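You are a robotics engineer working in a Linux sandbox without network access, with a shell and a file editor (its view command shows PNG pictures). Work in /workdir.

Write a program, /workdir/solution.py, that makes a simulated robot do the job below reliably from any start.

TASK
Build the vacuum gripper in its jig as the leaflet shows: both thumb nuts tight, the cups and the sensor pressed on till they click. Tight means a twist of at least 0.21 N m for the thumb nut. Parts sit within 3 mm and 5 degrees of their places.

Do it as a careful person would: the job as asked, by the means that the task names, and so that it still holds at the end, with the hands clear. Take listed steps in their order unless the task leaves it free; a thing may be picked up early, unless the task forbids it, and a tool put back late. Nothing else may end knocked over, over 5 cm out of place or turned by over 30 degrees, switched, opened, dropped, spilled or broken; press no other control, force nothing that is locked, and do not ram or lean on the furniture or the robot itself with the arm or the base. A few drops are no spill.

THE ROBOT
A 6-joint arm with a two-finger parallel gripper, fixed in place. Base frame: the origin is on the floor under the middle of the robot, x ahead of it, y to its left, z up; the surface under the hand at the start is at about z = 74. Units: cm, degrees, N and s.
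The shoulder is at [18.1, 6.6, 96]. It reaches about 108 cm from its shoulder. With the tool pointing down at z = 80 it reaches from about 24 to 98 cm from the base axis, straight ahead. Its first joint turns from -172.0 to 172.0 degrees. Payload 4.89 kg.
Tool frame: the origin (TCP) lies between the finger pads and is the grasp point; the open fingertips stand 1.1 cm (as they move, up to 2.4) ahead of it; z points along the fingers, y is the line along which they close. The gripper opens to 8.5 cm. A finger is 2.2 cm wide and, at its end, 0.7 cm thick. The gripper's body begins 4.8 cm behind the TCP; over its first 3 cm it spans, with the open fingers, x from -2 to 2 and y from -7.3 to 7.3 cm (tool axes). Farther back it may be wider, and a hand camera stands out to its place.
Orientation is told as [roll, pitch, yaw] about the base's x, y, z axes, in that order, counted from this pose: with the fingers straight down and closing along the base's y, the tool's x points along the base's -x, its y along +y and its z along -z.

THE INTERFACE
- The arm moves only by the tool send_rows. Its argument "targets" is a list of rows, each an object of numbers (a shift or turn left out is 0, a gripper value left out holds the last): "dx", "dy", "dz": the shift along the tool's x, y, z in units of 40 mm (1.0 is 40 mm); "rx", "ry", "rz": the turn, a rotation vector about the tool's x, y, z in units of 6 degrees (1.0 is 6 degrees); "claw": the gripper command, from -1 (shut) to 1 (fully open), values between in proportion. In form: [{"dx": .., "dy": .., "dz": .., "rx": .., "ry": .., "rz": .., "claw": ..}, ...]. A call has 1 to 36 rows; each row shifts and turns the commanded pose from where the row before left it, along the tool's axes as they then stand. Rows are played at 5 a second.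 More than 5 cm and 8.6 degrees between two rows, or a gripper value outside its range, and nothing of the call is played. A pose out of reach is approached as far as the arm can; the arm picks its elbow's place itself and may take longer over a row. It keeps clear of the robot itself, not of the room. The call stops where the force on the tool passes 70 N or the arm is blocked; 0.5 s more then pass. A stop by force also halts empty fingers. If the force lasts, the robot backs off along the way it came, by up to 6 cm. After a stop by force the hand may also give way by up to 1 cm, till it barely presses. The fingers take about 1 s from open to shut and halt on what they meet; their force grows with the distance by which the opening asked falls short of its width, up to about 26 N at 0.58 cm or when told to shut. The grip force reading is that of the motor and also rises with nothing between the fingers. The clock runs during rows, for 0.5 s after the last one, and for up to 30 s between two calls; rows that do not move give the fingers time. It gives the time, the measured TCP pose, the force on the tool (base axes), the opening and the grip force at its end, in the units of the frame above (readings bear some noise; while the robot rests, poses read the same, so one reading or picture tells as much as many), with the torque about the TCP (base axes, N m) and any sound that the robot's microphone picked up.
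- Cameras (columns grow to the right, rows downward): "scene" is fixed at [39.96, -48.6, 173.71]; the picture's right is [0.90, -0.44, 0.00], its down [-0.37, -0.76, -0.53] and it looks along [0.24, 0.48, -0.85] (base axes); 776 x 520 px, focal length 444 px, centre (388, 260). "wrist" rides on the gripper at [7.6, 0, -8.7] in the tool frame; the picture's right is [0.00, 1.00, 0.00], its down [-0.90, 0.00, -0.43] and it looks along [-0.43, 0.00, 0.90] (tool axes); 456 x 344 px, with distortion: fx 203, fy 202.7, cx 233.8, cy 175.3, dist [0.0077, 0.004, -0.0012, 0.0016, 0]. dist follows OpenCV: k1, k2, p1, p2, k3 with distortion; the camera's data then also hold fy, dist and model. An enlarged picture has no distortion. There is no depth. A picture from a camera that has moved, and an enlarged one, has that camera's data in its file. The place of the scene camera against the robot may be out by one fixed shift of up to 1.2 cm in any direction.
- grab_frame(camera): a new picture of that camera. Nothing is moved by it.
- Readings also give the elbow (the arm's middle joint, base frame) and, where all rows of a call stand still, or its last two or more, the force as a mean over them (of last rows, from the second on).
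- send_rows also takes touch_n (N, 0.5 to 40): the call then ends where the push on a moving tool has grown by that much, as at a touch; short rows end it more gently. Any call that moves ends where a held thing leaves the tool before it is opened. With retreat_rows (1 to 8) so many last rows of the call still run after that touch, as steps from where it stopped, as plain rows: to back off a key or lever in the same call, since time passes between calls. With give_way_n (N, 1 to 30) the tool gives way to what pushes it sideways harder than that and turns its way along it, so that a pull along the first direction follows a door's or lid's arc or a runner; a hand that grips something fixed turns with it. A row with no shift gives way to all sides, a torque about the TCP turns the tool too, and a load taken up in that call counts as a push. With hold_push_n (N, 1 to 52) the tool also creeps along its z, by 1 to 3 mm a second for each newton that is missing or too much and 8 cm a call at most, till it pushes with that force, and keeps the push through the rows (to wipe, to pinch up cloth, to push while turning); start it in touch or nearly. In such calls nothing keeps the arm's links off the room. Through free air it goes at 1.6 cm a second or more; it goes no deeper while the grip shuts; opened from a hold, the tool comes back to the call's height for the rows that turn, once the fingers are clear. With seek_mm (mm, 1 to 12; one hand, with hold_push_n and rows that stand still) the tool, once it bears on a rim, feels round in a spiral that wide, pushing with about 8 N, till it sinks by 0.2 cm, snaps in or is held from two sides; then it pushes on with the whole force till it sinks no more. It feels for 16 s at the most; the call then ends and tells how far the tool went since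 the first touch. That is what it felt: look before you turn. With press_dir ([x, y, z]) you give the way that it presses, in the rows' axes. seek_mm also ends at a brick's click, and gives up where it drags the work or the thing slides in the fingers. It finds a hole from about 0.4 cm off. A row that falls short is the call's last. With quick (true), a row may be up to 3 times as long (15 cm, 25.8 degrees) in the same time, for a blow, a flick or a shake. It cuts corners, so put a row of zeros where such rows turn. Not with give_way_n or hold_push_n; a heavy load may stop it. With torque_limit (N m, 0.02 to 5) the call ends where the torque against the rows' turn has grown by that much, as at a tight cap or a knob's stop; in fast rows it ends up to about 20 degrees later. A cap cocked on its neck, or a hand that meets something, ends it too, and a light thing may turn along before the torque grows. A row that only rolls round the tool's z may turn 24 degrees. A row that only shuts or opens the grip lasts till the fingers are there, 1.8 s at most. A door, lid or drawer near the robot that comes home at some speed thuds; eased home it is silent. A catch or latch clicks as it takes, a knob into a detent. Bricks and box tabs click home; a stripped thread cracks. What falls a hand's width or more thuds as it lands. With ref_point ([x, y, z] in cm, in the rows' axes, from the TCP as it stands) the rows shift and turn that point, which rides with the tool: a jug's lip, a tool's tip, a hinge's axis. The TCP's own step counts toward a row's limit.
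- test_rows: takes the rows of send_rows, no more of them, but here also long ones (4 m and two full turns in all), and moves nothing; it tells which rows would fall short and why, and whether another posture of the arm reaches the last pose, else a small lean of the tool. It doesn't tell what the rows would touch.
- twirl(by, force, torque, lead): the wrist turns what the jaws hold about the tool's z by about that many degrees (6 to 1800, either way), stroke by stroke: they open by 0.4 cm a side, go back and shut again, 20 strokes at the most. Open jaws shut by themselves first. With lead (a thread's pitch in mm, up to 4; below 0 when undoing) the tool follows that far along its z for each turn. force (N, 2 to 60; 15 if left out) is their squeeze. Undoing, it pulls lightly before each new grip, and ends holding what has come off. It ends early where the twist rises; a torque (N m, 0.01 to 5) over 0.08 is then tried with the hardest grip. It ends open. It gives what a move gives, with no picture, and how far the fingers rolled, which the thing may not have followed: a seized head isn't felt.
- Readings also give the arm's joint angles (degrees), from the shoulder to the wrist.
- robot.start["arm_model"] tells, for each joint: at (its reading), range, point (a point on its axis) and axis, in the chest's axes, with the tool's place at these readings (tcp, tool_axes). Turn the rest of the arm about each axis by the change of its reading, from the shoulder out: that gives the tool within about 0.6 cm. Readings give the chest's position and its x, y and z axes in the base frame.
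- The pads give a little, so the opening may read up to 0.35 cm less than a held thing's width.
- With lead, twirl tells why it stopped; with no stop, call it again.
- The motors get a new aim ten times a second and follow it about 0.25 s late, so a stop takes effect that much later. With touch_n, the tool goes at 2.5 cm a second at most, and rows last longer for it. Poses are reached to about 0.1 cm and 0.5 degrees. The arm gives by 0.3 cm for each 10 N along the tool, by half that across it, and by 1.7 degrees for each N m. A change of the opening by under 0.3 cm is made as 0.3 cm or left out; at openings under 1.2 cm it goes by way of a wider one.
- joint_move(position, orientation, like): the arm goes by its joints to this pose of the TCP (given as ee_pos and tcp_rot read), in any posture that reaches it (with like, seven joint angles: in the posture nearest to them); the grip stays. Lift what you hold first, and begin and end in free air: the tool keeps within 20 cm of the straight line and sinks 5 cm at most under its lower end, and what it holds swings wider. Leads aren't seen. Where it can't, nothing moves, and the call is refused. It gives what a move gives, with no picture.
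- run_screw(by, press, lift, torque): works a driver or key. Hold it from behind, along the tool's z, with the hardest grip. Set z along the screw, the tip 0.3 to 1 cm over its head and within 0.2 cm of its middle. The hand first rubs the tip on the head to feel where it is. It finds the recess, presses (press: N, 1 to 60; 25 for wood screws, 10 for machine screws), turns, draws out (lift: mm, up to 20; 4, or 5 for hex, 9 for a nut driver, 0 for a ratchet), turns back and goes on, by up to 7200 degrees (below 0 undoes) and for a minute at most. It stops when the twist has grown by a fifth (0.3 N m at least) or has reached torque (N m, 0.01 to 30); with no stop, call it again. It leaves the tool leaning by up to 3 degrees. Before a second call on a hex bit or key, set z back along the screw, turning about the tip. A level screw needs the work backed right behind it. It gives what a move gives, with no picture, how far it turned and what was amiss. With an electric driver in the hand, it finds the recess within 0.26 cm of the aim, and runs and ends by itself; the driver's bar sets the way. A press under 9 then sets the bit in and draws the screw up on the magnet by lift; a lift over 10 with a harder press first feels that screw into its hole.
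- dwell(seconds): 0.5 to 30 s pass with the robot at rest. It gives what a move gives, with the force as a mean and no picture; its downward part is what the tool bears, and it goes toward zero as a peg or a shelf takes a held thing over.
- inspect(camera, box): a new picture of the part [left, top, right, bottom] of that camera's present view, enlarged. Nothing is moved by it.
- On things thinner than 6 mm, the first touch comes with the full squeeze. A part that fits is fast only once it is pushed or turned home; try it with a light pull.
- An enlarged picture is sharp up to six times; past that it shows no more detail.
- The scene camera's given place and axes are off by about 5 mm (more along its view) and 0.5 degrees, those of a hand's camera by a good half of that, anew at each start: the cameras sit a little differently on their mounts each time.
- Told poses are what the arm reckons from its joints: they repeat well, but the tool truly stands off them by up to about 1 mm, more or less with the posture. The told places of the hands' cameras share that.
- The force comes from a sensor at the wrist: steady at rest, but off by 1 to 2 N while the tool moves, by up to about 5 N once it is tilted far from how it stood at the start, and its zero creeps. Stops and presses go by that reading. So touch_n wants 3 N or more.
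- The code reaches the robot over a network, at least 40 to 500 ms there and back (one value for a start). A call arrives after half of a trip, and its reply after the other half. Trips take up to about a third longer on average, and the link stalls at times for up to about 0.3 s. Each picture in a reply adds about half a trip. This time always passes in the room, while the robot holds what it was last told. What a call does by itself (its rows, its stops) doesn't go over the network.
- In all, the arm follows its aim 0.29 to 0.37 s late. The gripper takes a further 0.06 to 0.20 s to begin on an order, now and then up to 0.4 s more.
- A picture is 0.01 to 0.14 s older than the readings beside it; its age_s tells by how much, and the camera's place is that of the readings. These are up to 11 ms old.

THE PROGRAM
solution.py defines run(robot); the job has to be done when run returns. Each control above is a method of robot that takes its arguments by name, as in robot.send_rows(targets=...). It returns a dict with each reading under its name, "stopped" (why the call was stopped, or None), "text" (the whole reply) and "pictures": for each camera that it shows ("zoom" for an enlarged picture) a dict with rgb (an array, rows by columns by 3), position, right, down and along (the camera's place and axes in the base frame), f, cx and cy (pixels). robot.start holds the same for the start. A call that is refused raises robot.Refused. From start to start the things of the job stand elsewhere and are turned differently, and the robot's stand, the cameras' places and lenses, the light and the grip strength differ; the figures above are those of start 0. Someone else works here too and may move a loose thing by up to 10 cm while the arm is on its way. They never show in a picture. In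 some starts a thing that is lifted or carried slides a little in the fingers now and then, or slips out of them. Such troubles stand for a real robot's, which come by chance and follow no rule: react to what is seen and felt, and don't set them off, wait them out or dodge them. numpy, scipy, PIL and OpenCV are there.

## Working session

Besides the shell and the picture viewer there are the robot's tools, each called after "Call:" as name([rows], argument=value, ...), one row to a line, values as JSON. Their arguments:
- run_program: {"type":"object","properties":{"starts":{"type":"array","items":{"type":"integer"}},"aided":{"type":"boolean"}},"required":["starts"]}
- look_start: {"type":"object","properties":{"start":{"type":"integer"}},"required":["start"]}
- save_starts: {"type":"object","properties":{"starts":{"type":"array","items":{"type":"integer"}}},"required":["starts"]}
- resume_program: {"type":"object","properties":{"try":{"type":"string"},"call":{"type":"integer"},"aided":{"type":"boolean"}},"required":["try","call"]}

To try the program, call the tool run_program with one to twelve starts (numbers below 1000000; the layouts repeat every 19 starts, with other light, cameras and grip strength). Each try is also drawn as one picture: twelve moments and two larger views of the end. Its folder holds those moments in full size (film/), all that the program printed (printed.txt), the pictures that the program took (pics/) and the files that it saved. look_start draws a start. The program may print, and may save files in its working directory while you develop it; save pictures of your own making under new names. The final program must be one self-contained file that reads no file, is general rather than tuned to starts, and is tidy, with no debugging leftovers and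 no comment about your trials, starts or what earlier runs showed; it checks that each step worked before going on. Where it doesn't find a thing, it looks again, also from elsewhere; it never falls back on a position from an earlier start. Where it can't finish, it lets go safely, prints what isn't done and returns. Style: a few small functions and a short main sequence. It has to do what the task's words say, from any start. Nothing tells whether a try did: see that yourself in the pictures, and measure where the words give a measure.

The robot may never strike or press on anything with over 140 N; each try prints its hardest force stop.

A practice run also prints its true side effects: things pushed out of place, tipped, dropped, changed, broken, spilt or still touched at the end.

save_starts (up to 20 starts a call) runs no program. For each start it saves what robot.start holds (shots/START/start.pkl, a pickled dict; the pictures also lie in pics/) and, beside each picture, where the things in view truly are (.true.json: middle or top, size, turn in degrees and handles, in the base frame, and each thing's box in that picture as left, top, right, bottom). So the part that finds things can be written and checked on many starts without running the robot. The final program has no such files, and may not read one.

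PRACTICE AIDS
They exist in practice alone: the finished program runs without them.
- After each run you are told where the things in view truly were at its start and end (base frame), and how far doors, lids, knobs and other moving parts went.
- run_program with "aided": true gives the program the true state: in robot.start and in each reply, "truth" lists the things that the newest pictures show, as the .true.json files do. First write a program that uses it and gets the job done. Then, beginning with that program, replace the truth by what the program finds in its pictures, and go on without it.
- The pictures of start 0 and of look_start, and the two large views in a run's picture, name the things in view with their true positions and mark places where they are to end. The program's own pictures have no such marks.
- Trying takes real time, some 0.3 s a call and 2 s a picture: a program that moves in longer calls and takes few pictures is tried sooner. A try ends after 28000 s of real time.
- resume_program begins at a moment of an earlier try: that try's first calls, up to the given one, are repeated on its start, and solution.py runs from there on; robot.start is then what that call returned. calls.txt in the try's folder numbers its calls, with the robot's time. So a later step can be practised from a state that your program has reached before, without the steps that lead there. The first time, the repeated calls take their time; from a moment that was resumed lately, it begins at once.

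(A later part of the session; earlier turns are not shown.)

```bash
cd /workdir; wc -l dev/p*.py; cat dev/build.sh; ls
```

```text
  261 dev/p1_shapes.py
  167 dev/p2_vision.py
  253 dev/p3_find.py
  157 dev/p4_arm.py
  389 dev/p5_table.py
  299 dev/p6_task.py
 1526 total
#!/bin/bash
# dev/build.sh [final | extra files...]
cd /workdir
cat dev/p1_shapes.py dev/p2_vision.py dev/p3_find.py dev/p4_arm.py dev/p5_table.py dev/p6_task.py > solution.py
if [ "$1" != final ]; then cat dev/dbg.py "$@" >> solution.py; fi
python3 -m py_compile solution.py && wc -l solution.py
__pycache__
bak
dev
log.txt
pics
runs
shots
solution.py
start0
tmp
```

```bash
cd /workdir; cat dev/p5_table.py
```

```text
# ---------------------------------------------------------------- the table: what is where, and ways through it

Grip = namedtuple('Grip', 'width tips')  # tips: how far above the part's foot the fingertips come
GRIPS = dict(flange=Grip(4.8, 1.2), gasket=Grip(4.8, -.5), manifold=Grip(4.8, .8), ejector=Grip(1.2, 2.05),
             filter=Grip(1.2, 2.05), beam=Grip(3.6, .15), stem=Grip(1.2, 1.5), keeper=Grip(2.8, -.3),
             nut=Grip(2.8, .3), cup=Grip(2.7, .9), sensor=Grip(1.8, 1.2))
Grasp = namedtuple('Grasp', 'score pose width opening final')  # final: the part can be built in with this grip
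APPROACH = 3.2
CALIBRATION_VIEWS = (-90, 22, 0), (-60, 30, 15), (0, 24, -20), (90, 24, 20), (90, 32, 0), (90, 21, -10)


def grasp_options(part):
    """Ways to take a part as (cost, the hand's turn, the point between the fingertips, width, final).

    A part that lies or stands on its head is taken aslant, so that it can be turned by a right angle.
    Ways that cost 1 or more only serve to move the part to a better place."""
    (width, tips), slant, size = GRIPS[part.kind], tilt(part.pose), part.shape.size
    if is_round(part.kind) and 40 < slant < 140:
        toward_top = turn(z=heading(part.pose @ turn(y=-90)))
        for pitch, flip in itertools.product((45, 40, 50, 0, 20, -20, -45), (0, 180)):
            point = apply(part.pose, [0, 0, max(size[2] / 2 + .2, 1.2)]) if pitch > 30 else part.middle
            rotation = toward_top @ turn(y=pitch) @ turn(z=flip) @ DOWN
            yield (0 if pitch > 30 else 1), rotation, point + rotation[:3, 2] * .6, width, False
        for pitch, flip, aside in itertools.product((0, 20, -20, 45, -45), (0, 180), (0, -.8, .8)):
            rotation = toward_top @ turn(z=90) @ turn(y=pitch) @ turn(z=flip) @ DOWN
            yield 1.3 + abs(aside) / 4, rotation, part.middle + apply(rotation, [aside, 0, .6]), size[2], False
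        return
    yaws = range(-120, 121, 15) if is_round(part.kind) else heading(righting(part.pose) @ part.pose) + np.array([0, 180])
    pitches = (-45, 45, 0, -20, 20) if slant >= 140 else (0, -12, 12, -20, 20, -28, 28, -35, 35, -45, 45)
    places = (0, -2.5, 2.5, -5, 5) if is_long(part.kind) else (0,) if is_round(part.kind) else (0, -1.5, 1.5)
    lying = inv(righting(part.pose)) if 6 < slant < 140 else np.eye(4)
    for yaw, pitch, lean, along in itertools.product(yaws, pitches, (0, 4, 8), places):
        rotation, point = turn(z=yaw) @ turn(y=pitch) @ DOWN, apply(part.pose, [along, 0, tips])
        if slant >= 140:
            point = part.middle + rotation[:3, 2] * .5
        final = slant < 2.5 and not pitch and not lean
        cost = 0 if final or slant >= 140 and abs(pitch) == 45 else 1 + abs(pitch) / 60
        cost += abs(wrap(yaw)) / 900 + abs(along) / 15 + lean / 16
        yield cost, outward(lean, point) @ lying @ rotation, point, width, final


def gripped(part, pose):
    """The part in the tool frame once the pads have centred it and laid it flat between them."""
    load = Thing(part.kind, inv(pose) @ part.pose)
    if is_round(part.kind):
        axis = load.pose[:3, 2]
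        spin = np.cross(axis, axis * [1, 0, 1])
    else:
        side = load.pose[:3, 1] * np.sign(load.pose[1, 1])
        spin = np.cross(side, [0, 1, 0]) * [side[1] > .97, 0, 1]
    nudge(load, np.r_[0, 0, 0, np.degrees(spin)])
    nudge(load, np.r_[0, -load.middle[1], 0, 0, 0, 0])
    return load


class Table:
    """The fixtures, the parts that are built in and those that lie loose, and the arm among them."""

    def __init__(self, arm):
        self.arm, self.level, self.jig = arm, 74.0, None
        self.fixtures, self.loose, self.failed_grasps = [], [], []
        self.done, self.stack = 0, np.eye(4)  # how many steps are done, and the pose of what they have built

    def seat(self, step):
        """The pose that the step's part has when it is home."""
        return self.stack @ shift(step.x, 0, step.z)

    @property
    def fixed(self):
        return self.fixtures + [Thing(step.kind, self.seat(step)) for step in STEPS[:self.done]]

    def others(self, skip=None):
        return self.fixed + [part for part in self.loose if part is not skip]

    def room(self, pose, opening, skip=None):
        """The least gap that the hand, its load and the wrist would have, up to 2 cm; skip is a part to be taken."""
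        things, load = self.others(skip), self.arm.load
        bodies = [hand_at(pose, opening)] + ([Thing(load.kind, pose @ load.pose)] if load and not skip else [])
        joints = wrist_joints(pose)
        return min(*(clearance(body, things) for body in bodies), joints[:, 2].min() - self.level - 7,
                   *(thing.nearest(joints, 8.5) - 6.5 for thing in things))

    def is_clear(self, path, opening, growth):
        """Whether a path keeps its distance; near its ends it may be as tight as they are."""
        poses = [pose for a, b in zip(path, path[1:]) for pose in between(a, b, 1.5)]
        gone = np.r_[0, np.cumsum([norm((a - b)[:3, 3]) for a, b in zip(poses, poses[1:])])]
        first, last = self.room(path[0], opening), self.room(path[-1], opening)
        needed = np.minimum(first + (gone - 4).clip(0) * growth, last + (gone[-1] - gone - 4).clip(0) * growth) - .15
        return all(self.room(pose, opening) > min(gap, 1.8) for pose, gap in zip(poses[::-1], needed[::-1]))

    def ways(self, start, goal, lowest):
        """Paths: straight, over a bridge of growing height, and those that first back out along the fingers."""
        if min(start[2, 3], goal[2, 3]) > self.level + 9 or norm((start - goal)[:2, 3]) < 5:
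            yield [start, goal]
        for out, back in ((0, 0), (6, 0), (0, 6), (6, 6)):
            a, b = start @ shift(z=-out), goal @ shift(z=-back)
            if (not out or in_reach(a)) and (not back or in_reach(b)):
                for z in np.arange(max(a[2, 3], b[2, 3], self.level + lowest), self.level + 42, 2):
                    yield [start, a, raised(a, z), raised(b, z), b, goal]

    def travel(self, goal, opening=None, lowest=9):
        """Goes to a pose by the lowest way that is clear."""
        for growth, path in itertools.product((.33, .05), self.ways(self.arm.pose, goal, lowest)):
            if self.is_clear(path, opening or self.arm.opening, growth):
                return self.arm.move(*[b for a, b in zip(path, path[1:]) if not np.allclose(a, b)], opening=opening)
        raise Setback('there is no clear way')

    def back_off(self, height):
        """Raises the hand, straight up or back along its fingers, whichever is clearly freer."""
        arm = self.arm
        goals = raised(arm.pose, arm.pose[2, 3] + height), arm.pose @ shift(z=height / arm.pose[2, 2])
        up, back = (np.mean([min(self.room(pose, arm.opening), .5) for pose in between(arm.pose, goal, .7)]) for goal in goals)
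        arm.move(goals[bool(back > up + .05 and in_reach(goals[1]))], step=1.2)

    def carry(self, goal):
        """Brings the load low over the table to the jig's side, and from there up and across to the goal."""
        arm = self.arm
        x, y, _ = apply(inv(self.stack), arm.held.middle)
        end = inv(self.stack) @ goal @ arm.load.pose
        stops = [end[0, 3]] if abs(y) > 8 else [np.copysign(19, x), end[0, 3]] if abs(x) > 16 else []
        for stop in stops:
            for z in range(2, int(end[2, 3]), 2):
                pose = self.stack @ shift(*(np.array([stop, np.copysign(11, y), z]) - end[:3, 3])) @ end @ inv(arm.load.pose)
                if in_reach(pose) and self.room(pose, arm.opening) > 1.8:
                    self.travel(pose, lowest=0)
                    break
        self.travel(goal, lowest=0)

    def face(self, target, distance, yaw=0, sight=15, pitch=0, opening=None):
        """Brings the wrist camera to about that distance from the target."""
        for back, lean, spin in itertools.product((0, 5, 12, 20), range(0, 45, 4), (yaw, bearing(target))):
            rotation = outward(lean, target) @ turn(z=spin) @ DOWN @ turn(y=pitch)
            eye = target - (distance + back) * (rotation @ turn(y=-sight))[:3, 2]
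            pose = shift(*(eye - apply(rotation, self.arm.mount[:3, 3]))) @ rotation
            if in_reach(pose, 80) and self.room(pose, opening or self.arm.opening) > 1.9:
                return self.travel(pose, opening)
        raise Setback('there is no place to look from')

    # ---- looking

    def locate_jig(self):
        self.arm.move(raised(self.arm.pose, self.level + 36), opening=WIDE)
        for x, y in ((72, 0), (66, -25), (66, 25), (85, 0), (55, 0)):
            self.face(np.array([x, y, self.level]), 48, sight=10)
            view = self.arm.picture()
            self.jig = find_jig(view, self.level)
            if self.jig:
                self.fixtures = [self.jig, Thing('racks', self.jig.pose), Thing('rests', self.jig.pose)]
                self.fixtures.append(find_leaflet([view], self.jig))
                return
        raise Defeat('the jig is not in sight')

    def survey(self, aside=0, distance=38):
        """Looks over the whole table; returns the pictures."""
        views = []
        for ahead, way in ((-16, 1), (13, -1)):
            for left in (-39, -13, 14, 41)[::way]:
                self.face(self.jig.pose[:3, 3] + [ahead + aside / 2, left + aside, 0], distance, sight=8, opening=WIDE)
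                views.append(self.arm.picture(.18, 0, .84, .66))
        if not self.done:
            self.fixtures[-1] = find_leaflet(views[4:], self.jig)
        for view in views:
            self.update(view)
        return views

    def calibrate(self, survey):
        """Finds how the camera sits on the hand and where exactly the jig is, and goes over the survey again with that."""
        arm, nest = self.arm, apply(self.jig.pose, [[x, y, 2] for x in (-8, 8) for y in (-5, 5)])
        for back in (0, 4, 8):
            views = []
            for yaw, distance, pitch in CALIBRATION_VIEWS:
                self.face(nest.mean(0), distance + back, yaw, 20, pitch)
                views.append(arm.look(nest, 2))
            arm.correction = fit_camera(views, self.jig, self.loose, arm.correction)
            if support(views, self.jig, self.loose) > .78 - back / 50:
                break
        else:
            raise Defeat('the jig cannot be measured')
        self.level, self.stack, self.loose = self.jig.pose[2, 3], self.jig.pose, []
        for thing in self.fixtures[1:3]:
            thing.pose = self.jig.pose
        for view in survey:
            view.pose = view.told @ arm.correction
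            self.update(view)

    def update(self, view):
        still = [part for part in self.loose if not is_gone(view, part)]
        self.loose = merge(still, detect(view, self.level, self.fixed, {step.kind for step in STEPS[self.done:]}))

    def scan(self, spot, distance=30, yaw=0, pitch=0):
        """Looks at a place and what is round it."""
        self.face(spot, distance, yaw, 10, pitch, WIDE)
        self.update(self.arm.picture(.15, 0, .87, .72))

    def scan_jig(self):
        """Looks on the jig and under what stands in it, from the front and from the back."""
        for pitch, x in itertools.product((30, -25), (-8, 8)):
            self.scan(apply(self.jig.pose, [x, 0, 2]), 26, 0, pitch)

    def examine(self, part, yaw=0):
        """Looks at a loose part from close by; returns it as it is found there, or None, and the picture."""
        self.face(part.middle, 21 + part.shape.size[0] / 2.5, yaw)
        view = self.arm.look(part.corners, 4)
        part.merit = 0 if is_round(part.kind) else .9 + fit([view], part, [.3, .3, .3, 2, 2, 2], self.others(part))
        if part.merit < 1.6:
            self.loose.remove(part)
        self.update(view)
        for other in self.loose:
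            if other.kind == part.kind and norm(other.middle - part.middle) < 2 + part.shape.size[0] / 8:
                return other, view
        self.scan(part.middle, 30, yaw - np.copysign(60, yaw))
        return None, view

    def sight_stack(self, view, count, spread, *hiding):
        """Fits the pose of the first so many parts, which have some play in the jig."""
        if count:
            stack = Thing('stack', self.stack, stack_shape(count))
            fit([view], stack, [spread, spread, .001, .001, .001, 5 * spread], [self.jig, *hiding], .15 + 1.6 * spread)
            self.stack = stack.pose

    # ---- taking and putting down

    def clear_fingertips(self, pose, width, opening, part):
        """The grasp's pose, raised a little if the fingertips would meet the table or what the part lies on; or None."""
        lift = max(0, self.level + .1 - hand_at(pose, width).wires[:, 2].min())
        while in_reach(shift(z=lift + 2) @ pose) and in_reach(shift(z=lift) @ pose):
            gap = min(self.room(shift(z=lift) @ pose, at, part) for at in (width, opening))
            if gap > .12:
                return shift(z=lift) @ pose
            lift += max(.14 - gap, .1)
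            if lift > .7:
                break

    def plan_grasp(self, part, yaw=None, least=-9):
        """The grasp with the most room and the best view for its cost, or None."""
        best, options = None, sorted(grasp_options(part), key=lambda option: option[0])
        for (cost, rotation, point, width, final), (play, penalty) in itertools.product(options, ((1.3, 0), (.7, .35))):
            if 1.2 - cost - penalty <= least:
                continue
            pose = self.clear_fingertips(shift(*point) @ rotation @ shift(z=-finger_tip(width)), width, width + play, part)
            if pose is None:
                continue
            way = [pose @ shift(z=-back) for back in (0, APPROACH / 2, APPROACH)]
            gap, eye = min(self.room(at, width + play, part) for at in way), apply(way[-1], self.arm.mount[:3, 3])
            cost += .5 * any(thing.nearest(line(eye, part.middle, .4)[:-3], .4) < .4 for thing in self.others(part))
            cost += .7 * sum(norm((pose - old)[:3, 3]) < 1.5 and norm(rotvec(inv(old) @ pose)) < 25 for old in self.failed_grasps)
            cost += 0 if yaw is None else min(abs(lean_and_yaw(pose)[3] - yaw) / 60, .2)
            score = min(gap, 1.2) - cost - penalty
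            if gap > .12 and score > least and in_reach(way[-1]) and clearance(hand_at(pose, width + play), [part]) > .1:
                best, least = Grasp(score, pose, width, width + play, final), score
        return best

    def measure(self, views, part):
        """Fits a loose part to pictures from two sides; False if it does not fit them."""
        others = self.others(part)
        lying, propped = 40 < tilt(part.pose) < 140, part.wires[:, 2].min() > self.level + .15
        slant = 8 if lying or is_long(part.kind) else 3 * (propped or tilt(part.pose) % 180 > 1) + .01
        spread = [.5, .5, .6 if propped or slant > 1 else .02, slant, slant, 3]
        moves = shifts(part.pose[:3, 0], np.linspace(-2.1, 2.1, 8)) if is_long(part.kind) else np.outer((-4, 4), np.eye(6)[5])
        fit_again(views, part, moves, spread, others, .5)
        if not is_gone(views[1], part) and fit_propped(views, part, self.level, others):
            fit_again(views, part, moves, spread, others, .3)
        if part.kind in ('ejector', 'filter') and is_upside_down(views[1], part):
            part.pose = part.pose @ shift(z=part.shape.size[2]) @ turn(x=180)
        hidden = len(views[1].outline(part, others)[0]) < 25
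        return hidden or support(views[1:], part, others) > .4 and not is_gone(views[1], part)

    def approach(self, part, yaw=None):
        """Brings the open fingers over a loose part; returns the grasp, which counts as failed till it has held."""
        grasp = self.plan_grasp(part, yaw)
        if not grasp:
            raise Setback(f'there is no room to take the {part.kind}')
        self.failed_grasps.append(grasp.pose)
        self.travel(grasp.pose @ shift(z=-APPROACH), grasp.opening)
        return grasp

    def take(self, part, view):
        """Grips a loose part that the view shows, and lifts it; True if it can be built in with this grip."""
        arm = self.arm
        self.approach(part)
        if not self.measure([view, arm.look(part.corners, 1)], part):
            self.loose.remove(part)
            raise Setback(f'the {part.kind} is not where it was')
        grasp = self.approach(part, lean_and_yaw(self.failed_grasps.pop())[3])
        arm.move(grasp.pose, step=1, touch_n=6)
        if norm((arm.pose - grasp.pose)[:3, 3]) > .4:
            raise Setback(f'the fingers met something at the {part.kind}')
        if part.shape.size[2] < 1 and -gripped(part, arm.pose).middle[2] + finger_tip(grasp.width) < .35:
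            arm.rise(-1, step=.15, touch_n=3)  # a thin part only holds with the fingertips down on what it lies on
        arm.grip(0)
        self.loose.remove(part)
        if abs(arm.opening - grasp.width) > .5:
            arm.grip(grasp.opening)
            raise Setback(f'the fingers missed the {part.kind}')
        self.failed_grasps.pop()
        arm.load = gripped(part, arm.pose)
        rolls = [[0, 0, 0, roll, 0, 0] for roll in (-30, -15, 15, 30) if tilt(part.pose) > 6 and is_long(part.kind)]
        self.sight_load(arm.look(arm.held.corners, .5), rolls, [.08, .04, .03, .3, .3, .3] * np.array(1 if grasp.final else 4))
        self.back_off(2)
        return grasp.final

    def sight_load(self, view, moves, spread):
        """Fits the load's pose in the fingers; returns how well it fits."""
        held = self.arm.held
        share = fit_again([view], held, moves, spread, self.fixed, .2, self.arm.pose)
        self.arm.load.pose = inv(self.arm.pose) @ held.pose
        return share

    def follow_slide(self, view):
        """Finds the load again if it has slid along the fingers; returns how well it fits."""
        return self.sight_load(view, shifts([0, 0, 1], (.25, .5, .75, 1)), [.05, .03, .12, .2, .6, .2])

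    def is_leaning(self, part):
        """Whether it is a thin part with one long edge on the table; the fingers would tip it up or slide over it."""
        return part.shape.size[2] < 1 and abs(part.pose[2, 1]) > .2 and part.middle[2] < self.level + 1.9

    def is_wedged(self, part):
        """Whether it lies close to something and the fingers have failed at it more than once."""
        failures = sum(norm(old[:3, 3] - part.middle) < 6 for old in self.failed_grasps)
        return failures > 1 and clearance(part, self.others(part)) < 1.5

    def lay_flat(self, strip):
        """Pushes a leaning strip over with shut fingers."""
        side = strip.pose[:3, 2] * [1, 1, 0] / norm(strip.pose[:2, 2])
        ways = (side, -side) if abs(strip.pose[2, 1]) > .95 else (side,)
        for lean, along, way, yaw in itertools.product((0, 8, 16), (0, -2, 2), ways, (0, 180)):
            point = np.r_[apply(strip.pose, [along, 0, .3])[:2], max(strip.corners[:, 2].max() - 1.3, self.level + .75)]
            pose = shift(*point) @ outward(lean, point) @ turn(z=heading(strip.pose) + yaw) @ DOWN @ shift(z=-finger_tip(0))
            start, end = shift(*-3.4 * way) @ pose, shift(*.5 * way) @ pose
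            if all(in_reach(at, 80) and self.room(at, 0, strip) > .15 for at in (start, pose, end)):
                self.travel(shift(z=APPROACH) @ start, .1)
                self.arm.move(start, end, step=.5, touch_n=8)
                return self.arm.rise(APPROACH)
        raise Setback(f'there is no room to lay the {strip.kind} flat')

    def drag_clear(self, part):
        """Sets the shut fingers on a part that they cannot get round, and draws it to where it has more room."""
        others, plumb = self.others(part), line(part.middle + [0, 0, 6], part.middle, .05)
        top = plumb[part.distance(plumb).clip(0).argmin()]
        pulls = [apply(turn(z=angle), [5, 0, 0]) for angle in range(0, 360, 30)]
        gaps = [[clearance(Thing(part.kind, shift(*pull * share) @ part.pose), others) for share in (0, .25, .5, 1)] for pull in pulls]
        for gap, pull in sorted(zip(gaps, pulls), key=lambda pair: -sum(pair[0])):
            for yaw, lean in itertools.product((0, 90, -90, 45, -45), (0, 15, -15, 30, -30)):
                start = shift(*top) @ turn(z=yaw) @ turn(y=lean) @ DOWN @ shift(z=-finger_tip(0))
                way = [start @ shift(z=-APPROACH), *between(start, shift(*pull) @ start, 1.5)]
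                if min(gap) > gap[0] - .15 and all(in_reach(at, 80) and self.room(at, 0, part) > .1 for at in way):
                    self.travel(way[0], .1)
                    self.arm.move(start @ shift(z=.8), step=.3, touch_n=3)
                    self.arm.move(shift(*pull) @ self.arm.pose, step=.4, hold_push_n=4)
                    self.back_off(APPROACH)
                    self.loose.remove(part)
                    self.failed_grasps.clear()
                    return self.scan(part.middle + pull)
        raise Setback(f'there is no room to take the {part.kind}')

    def plan_rest(self):
        """Where the hand has to go to put its load on free table, nearer to upright if it can be, and easy to take."""
        held, pose, width = self.arm.held, self.arm.pose, self.arm.opening
        upright = righting(held.pose)
        over = [turn(*pose[:3, 1] * angle) for angle in (-90, 90)] if tilt(held.pose) > 140 else []
        spots = [self.jig.pose[:3, 3] + [x, y, 0] for x in (-13, -18, -23) for y in range(-40, 41, 4)]
        spots.sort(key=lambda spot: norm(spot - held.middle) + 3 * max(0, norm((spot - SHOULDER)[:2]) - 72))
        for space, swing, spot in itertools.product((2.0, 1.2, .7), (upright, *over, np.eye(4)), spots):
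            rotation = shift(*-(swing @ held.pose)[:3, 3]) @ swing @ held.pose
            for spin in (0, 45, -45, 90, -90, 135, -135, 180):
                part = resting(held.kind, turn(z=spin) @ rotation, spot)
                goal = part.pose @ inv(self.arm.load.pose)
                drop = self.level + .05 - hand_at(goal, width).wires[:, 2].min()
                if drop > (.35 if is_round(held.kind) and swing is upright else .7) or tilt(goal @ DOWN) > 56:
                    break
                if (part.corners[:, 0].min() > self.jig.pose[0, 3] - 28 and in_reach(goal, 78)
                        and clearance(part, self.others(), 4) > 1.7 * space and self.room(goal, width + 1.2) > space - .1
                        and (space < 1 or not is_round(held.kind) or self.plan_grasp(part, least=.5))):
                    return shift(z=max(drop, 0)) @ goal
        raise Setback(f'there is no room to put the {held.kind} down')

    def put_down(self):
        """Leaves the load on free table and draws the hand back."""
        arm, goal = self.arm, self.plan_rest()
        self.travel(shift(z=2) @ goal)
        arm.move(shift(z=-.15) @ goal, step=.3, touch_n=4)
        part = arm.held
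        arm.relax()
        arm.release()
        self.loose.append(part)
        part.merit = 1.7
        arm.move(arm.pose @ shift(z=-APPROACH), step=1.5)
```

```bash
cd /workdir; cat dev/p6_task.py
```

```text
# ---------------------------------------------------------------- the job

PRESS, TWIST = 26, .3  # N on a cup or the sensor; N m on a nut
PITCH, THREAD = 1.25, .8  # the studs' pitch in mm; how far above its seat a nut takes the thread


def wanted(table, kind):
    """The best seen loose parts of the kind, and whether they are as many as are still needed."""
    needed = sum(step.kind == kind for step in STEPS[table.done:])
    parts = sorted((part for part in table.loose if part.kind == kind), key=lambda part: -part.merit)[:needed]
    return parts, len(parts) == needed


def check_doubtful(table):
    for part in sorted(table.loose, key=lambda part: part.merit)[:6]:
        if part in table.loose and (part.merit < 1.6 or part not in wanted(table, part.kind)[0]):
            table.examine(part)


def find(table, kind):
    """A loose part of the kind and a close picture of it; searches first while any such part is missing."""
    searches = [lambda: check_doubtful(table), lambda: table.survey(7, 34), table.scan_jig,
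                lambda: table.survey(-7, 42), lambda: table.survey(0, 28)]
    for _ in range(15):
        parts, complete = wanted(table, kind)
        if searches and not complete:
            searches.pop(0)()
        elif parts:
            plans = [(part, table.plan_grasp(part)) for part in parts]
            part, grasp = max(plans, key=lambda plan: plan[1].score + 3 * (plan[0].middle[2] > table.level + 3) if plan[1] else -99)
            part, view = table.examine(part, lean_and_yaw(grasp.pose)[3] if grasp else 0)
            if part:
                return part, view
    raise Defeat(f'no {kind} is to be found')


def make_room(table, part):
    """Moves aside a loose neighbour that keeps the fingers from a part, or else the part itself."""
    for other in sorted(table.loose, key=lambda other: clearance(part, [other], 8)):
        if other is not part and clearance(part, [other], 8) < 5 and table.plan_grasp(other):
            other, view = table.examine(other)
            if other:
                table.take(other, view)
                table.put_down()
            return
    table.drag_clear(part)


def fetch(table, kind):
    """Ends with a part of the kind in a grip that it can be built in with."""
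    for _ in range(6):
        part, view = find(table, kind)
        if table.is_leaning(part) and kind == 'keeper':
            table.lay_flat(part)
        elif table.is_leaning(part) or table.is_wedged(part):
            table.drag_clear(part)
        elif not table.plan_grasp(part):
            make_room(table, part)
        elif table.take(part, view):
            return
        else:
            table.put_down()
    raise Setback(f'the {kind} cannot be got into a good grip')


def line_up(table, step):
    """Holds the load just over its place, after a look at both."""
    arm, load = table.arm, table.arm.load
    over = table.seat(step) @ shift(z=step.entry + 2)
    if is_round(load.kind):
        load.pose = load.pose @ turn(z=-heading(DOWN @ load.pose))
    flips = [load.pose @ turn(z=angle) for angle in (0, 180)]
    load.pose = min(flips, key=lambda pose: abs(lean_and_yaw(over @ inv(pose))[3] - lean_and_yaw(arm.pose)[3] - 10))
    table.carry(over @ inv(load.pose))
    view = arm.look(np.vstack([arm.held.corners, arm.held.corners - [0, 0, 2.5]]), .5)
    if table.follow_slide(view) < .35 or tilt(DOWN @ load.pose) > 8:
        raise Setback(f'the {load.kind} has slid in the fingers')
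    table.sight_stack(view, table.done, .06, arm.held)
    arm.settle(table.seat(step) @ shift(z=step.entry + .35) @ inv(load.pose))


def height(table, step):
    """How far the load is above its seat."""
    return (inv(table.seat(step)) @ table.arm.held.pose)[2, 3]


def lower(table, step):
    """Lowers the load as far as the fingers can go with it, feeling for the hole where it meets a rim."""
    arm = table.arm
    overhang = finger_tip(arm.opening) - arm.load.pose[2, 3]
    end = THREAD if step.kind == 'nut' else (overhang + .3) * (overhang > -.05)
    for _ in range(3):
        arm.rise(end - .15 - height(table, step), step=.3, touch_n=7)
        stuck = height(table, step)
        if stuck > end + .22:
            arm.play([{}] * 3, hold_push_n=9)
        if height(table, step) > max(end + .7, stuck - .3):
            arm.play([{}] * 4, hold_push_n=10, seek_mm=3)
        arm.relax()
        if height(table, step) < end + .7:
            return
        if height(table, step) > stuck - .15:
            break
    raise Setback(f'the {step.kind} does not go in')


def push_till_click(arm, **options):
    arm.sounds.clear()
    arm.play([{}] * 8, hold_push_n=PRESS, **options)
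    arm.relax()
    return any('snap' in sound or 'click' in sound for sound in arm.sounds)


def press_home(table, step):
    """Presses the load on till it clicks, and lets go."""
    arm = table.arm
    arm.rise(.2 - height(table, step), step=.3, touch_n=5)
    on_rim = height(table, step) > step.entry - .12
    load, arm.load = arm.load, None
    if not (on_rim and push_till_click(arm, seek_mm=2) or push_till_click(arm)):
        arm.load = load
        table.sight_load(arm.look(arm.held.corners, 1), shifts([0, 0, -1], (.25, .5, .75, 1)), [.05, .03, .12, .2, .6, .2])
        if height(table, step) < step.entry + .15:
            arm.release()
        raise Setback(f'the {step.kind} did not click')
    arm.release()


def hand_over(table, point, opening):
    """The upright hand's pose, its fingers across the jig, with its fingertips at the point."""
    return shift(*point) @ turn(z=np.copysign(1, lean_and_yaw(table.arm.pose)[3]) * 90 + heading(table.stack) - 90) \
        @ DOWN @ shift(z=-finger_tip(opening))


def press_top(table, part):
    """Presses with shut fingers on a part that sits loosely on its place; True if it clicks."""
    arm, top = table.arm, hand_over(table, apply(part.pose, [0, 0, part.shape.size[2]]), 0)
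    table.travel(shift(z=1) @ top, .1)
    arm.settle(shift(z=.5) @ top)
    clicked = push_till_click(arm)
    arm.rise(3, step=1.5)
    return clicked


def screw_down(table, nut):
    """Turns a nut that sits on its stud till it is tight; True if it has run down the whole thread."""
    arm, grip = table.arm, hand_over(table, apply(nut.pose, [0, 0, GRIPS['nut'].tips]), 2.8)
    if arm.pose[2, 3] > grip[2, 3] + 1:
        table.travel(shift(z=2.5) @ grip, 4)
    arm.settle(grip)
    turned = 0
    for _ in range(6):
        reply = arm.read(arm.robot.twirl(by=1800, force=20, torque=TWIST, lead=PITCH))
        turned += reply.get('fingers rolled', 0)
        if 'torque asked for' in reply['text']:
            arm.rise(4, step=1.5)
            return turned > 1700
    raise Setback('the nut does not get tight')


def look_at_seat(table, step, yaw):
    """A close picture of the step's place, by which the stack's pose is brought up to date."""
    table.face(apply(table.seat(step), [0, 0, 1]), 17 + SHAPES[step.kind].size[2], yaw, 26)
    view = table.arm.look(Thing(step.kind, table.seat(step)).corners, 3 if is_round(step.kind) else 1)
    table.sight_stack(view, table.done + 1, .15)
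    return view


def is_home(table, step, part):
    return bool(part) and abs((inv(table.seat(step)) @ part.pose)[2, 3]) < .35 and tilt(part.pose) < 3


def seen_at_seat(table, step, expected=False):
    """The step's part as it is seen on or over its seat, or None. One picture does if it shows it home as expected."""
    views, lifts = [], shifts([0, 0, 1], np.arange(.4, step.entry + .4, .4))
    for yaw in np.array([1, -1]) * np.copysign(90, lean_and_yaw(table.arm.pose)[3]):
        views.append(look_at_seat(table, step, yaw))
        part = Thing(step.kind, table.seat(step))
        share = fit_again(views, part, lifts, [.04, .04, .3, .5, .5, .3], table.fixed, .25)
        if min(shows_paint(view, part, table.fixed) for view in views) < .4:
            share = 0
        if expected and share > .7 and is_home(table, step, part):
            break
    if share and not is_round(step.kind):
        share += fit_propped(views, part, table.level, table.fixed)
    return part if share > (.45 if expected and not is_round(step.kind) else .65) else None


def build_in(table, step):
    """Brings the load home and lets go."""
    arm, felt_home = table.arm, False
    line_up(table, step)
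    if step.kind in ('cup', 'sensor'):
        press_home(table, step)
        felt_home = True
    else:
        lower(table, step)
        foot = np.r_[arm.held.pose[:2, 3], table.seat(step)[2, 3] + THREAD]
        arm.release()
    if step.kind == 'nut':
        felt_home = screw_down(table, Thing('nut', shift(*foot)))
    else:
        arm.rise(4, step=1.5)
    if not (is_home(table, step, seen_at_seat(table, step, True)) or felt_home):
        raise Setback(f'the {step.kind} is not home')


def finish_in_place(table, step):
    """Fastens the step's part if it has come to rest on its place; True if it is home. Else it counts as loose."""
    part, fasten = seen_at_seat(table, step), dict(nut=screw_down, cup=press_top, sensor=press_top).get(step.kind)
    if part:
        table.loose = [other for other in table.loose if part.distance(other.middle) > 0]
    if part and fasten:
        if fasten(table, part):
            return True
        part = seen_at_seat(table, step)
    if part and not is_home(table, step, part):
        if step.kind == 'nut':
            raise Setback('the nut is tight before it is down')
        part.merit = 2
        table.loose = merge(table.loose, [part])
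    return is_home(table, step, part)


def recover(table):
    """Gets the hand into free air, empty, and takes a new look at what was under it."""
    arm = table.arm
    spot = np.r_[arm.pose[:2, 3], table.level]
    if not arm.load and .3 < arm.opening < 5:
        arm.release()
    if arm.pose[2, 3] < table.level + 16:
        table.back_off(5)
    arm.move(raised(arm.pose, max(arm.pose[2, 3] + 1, table.level + 16)), step=1.5)
    if arm.load:
        table.follow_slide(arm.look(arm.held.corners, 1))
        table.put_down()
    else:
        table.scan(spot)


def do(table, step):
    for attempt in range(14):
        try:
            if attempt:
                recover(table)
                if finish_in_place(table, step):
                    return
            fetch(table, step.kind)
            return build_in(table, step)
        except Setback as setback:
            print(f'Trying again: {setback}.')
    raise Defeat(f'the {step.kind} could not be built in')


def square_up(table):
    """Turns the gripper back in line by its outer cup if it has been pushed askew; the jig leaves it some play."""
    arm, cup = table.arm, STEPS[-2]
    for _ in range(2):
        twist = heading(inv(table.jig.pose) @ table.stack)
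        if abs(twist) > .8:
            table.stack = table.stack @ turn(z=-twist)
            grip = hand_over(table, apply(table.seat(cup), [0, 0, GRIPS['cup'].tips]), 2.8)
            table.travel(shift(z=2.5) @ grip, 4.6)
            arm.settle(grip)
            arm.grip(2.5)
            arm.release()
            arm.rise(4, step=1.5)
            look_at_seat(table, cup, lean_and_yaw(arm.pose)[3])


def withdraw(table):
    """Puts down what is still held and takes the hand clear."""
    arm = table.arm
    with contextlib.suppress(Setback):
        if arm.load:
            recover(table)
    with contextlib.suppress(Setback):
        if arm.load:
            arm.rise(table.level - arm.held.corners[:, 2].min(), step=.4, touch_n=4)
            arm.release()
    with contextlib.suppress(Setback):
        arm.move(raised(arm.pose, table.level + 30))


def run(robot):
    table = Table(Arm(robot))
    try:
        table.locate_jig()
        table.calibrate(table.survey())
        for step in STEPS:
            do(table, step)
            table.done += 1
        square_up(table)
        print('The gripper is built.')
    except (Setback, Defeat, robot.Refused) as trouble:
        print(f'Stopped: {trouble}. Not built in:', ', '.join(step.kind for step in STEPS[table.done:]))
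    withdraw(table)
```

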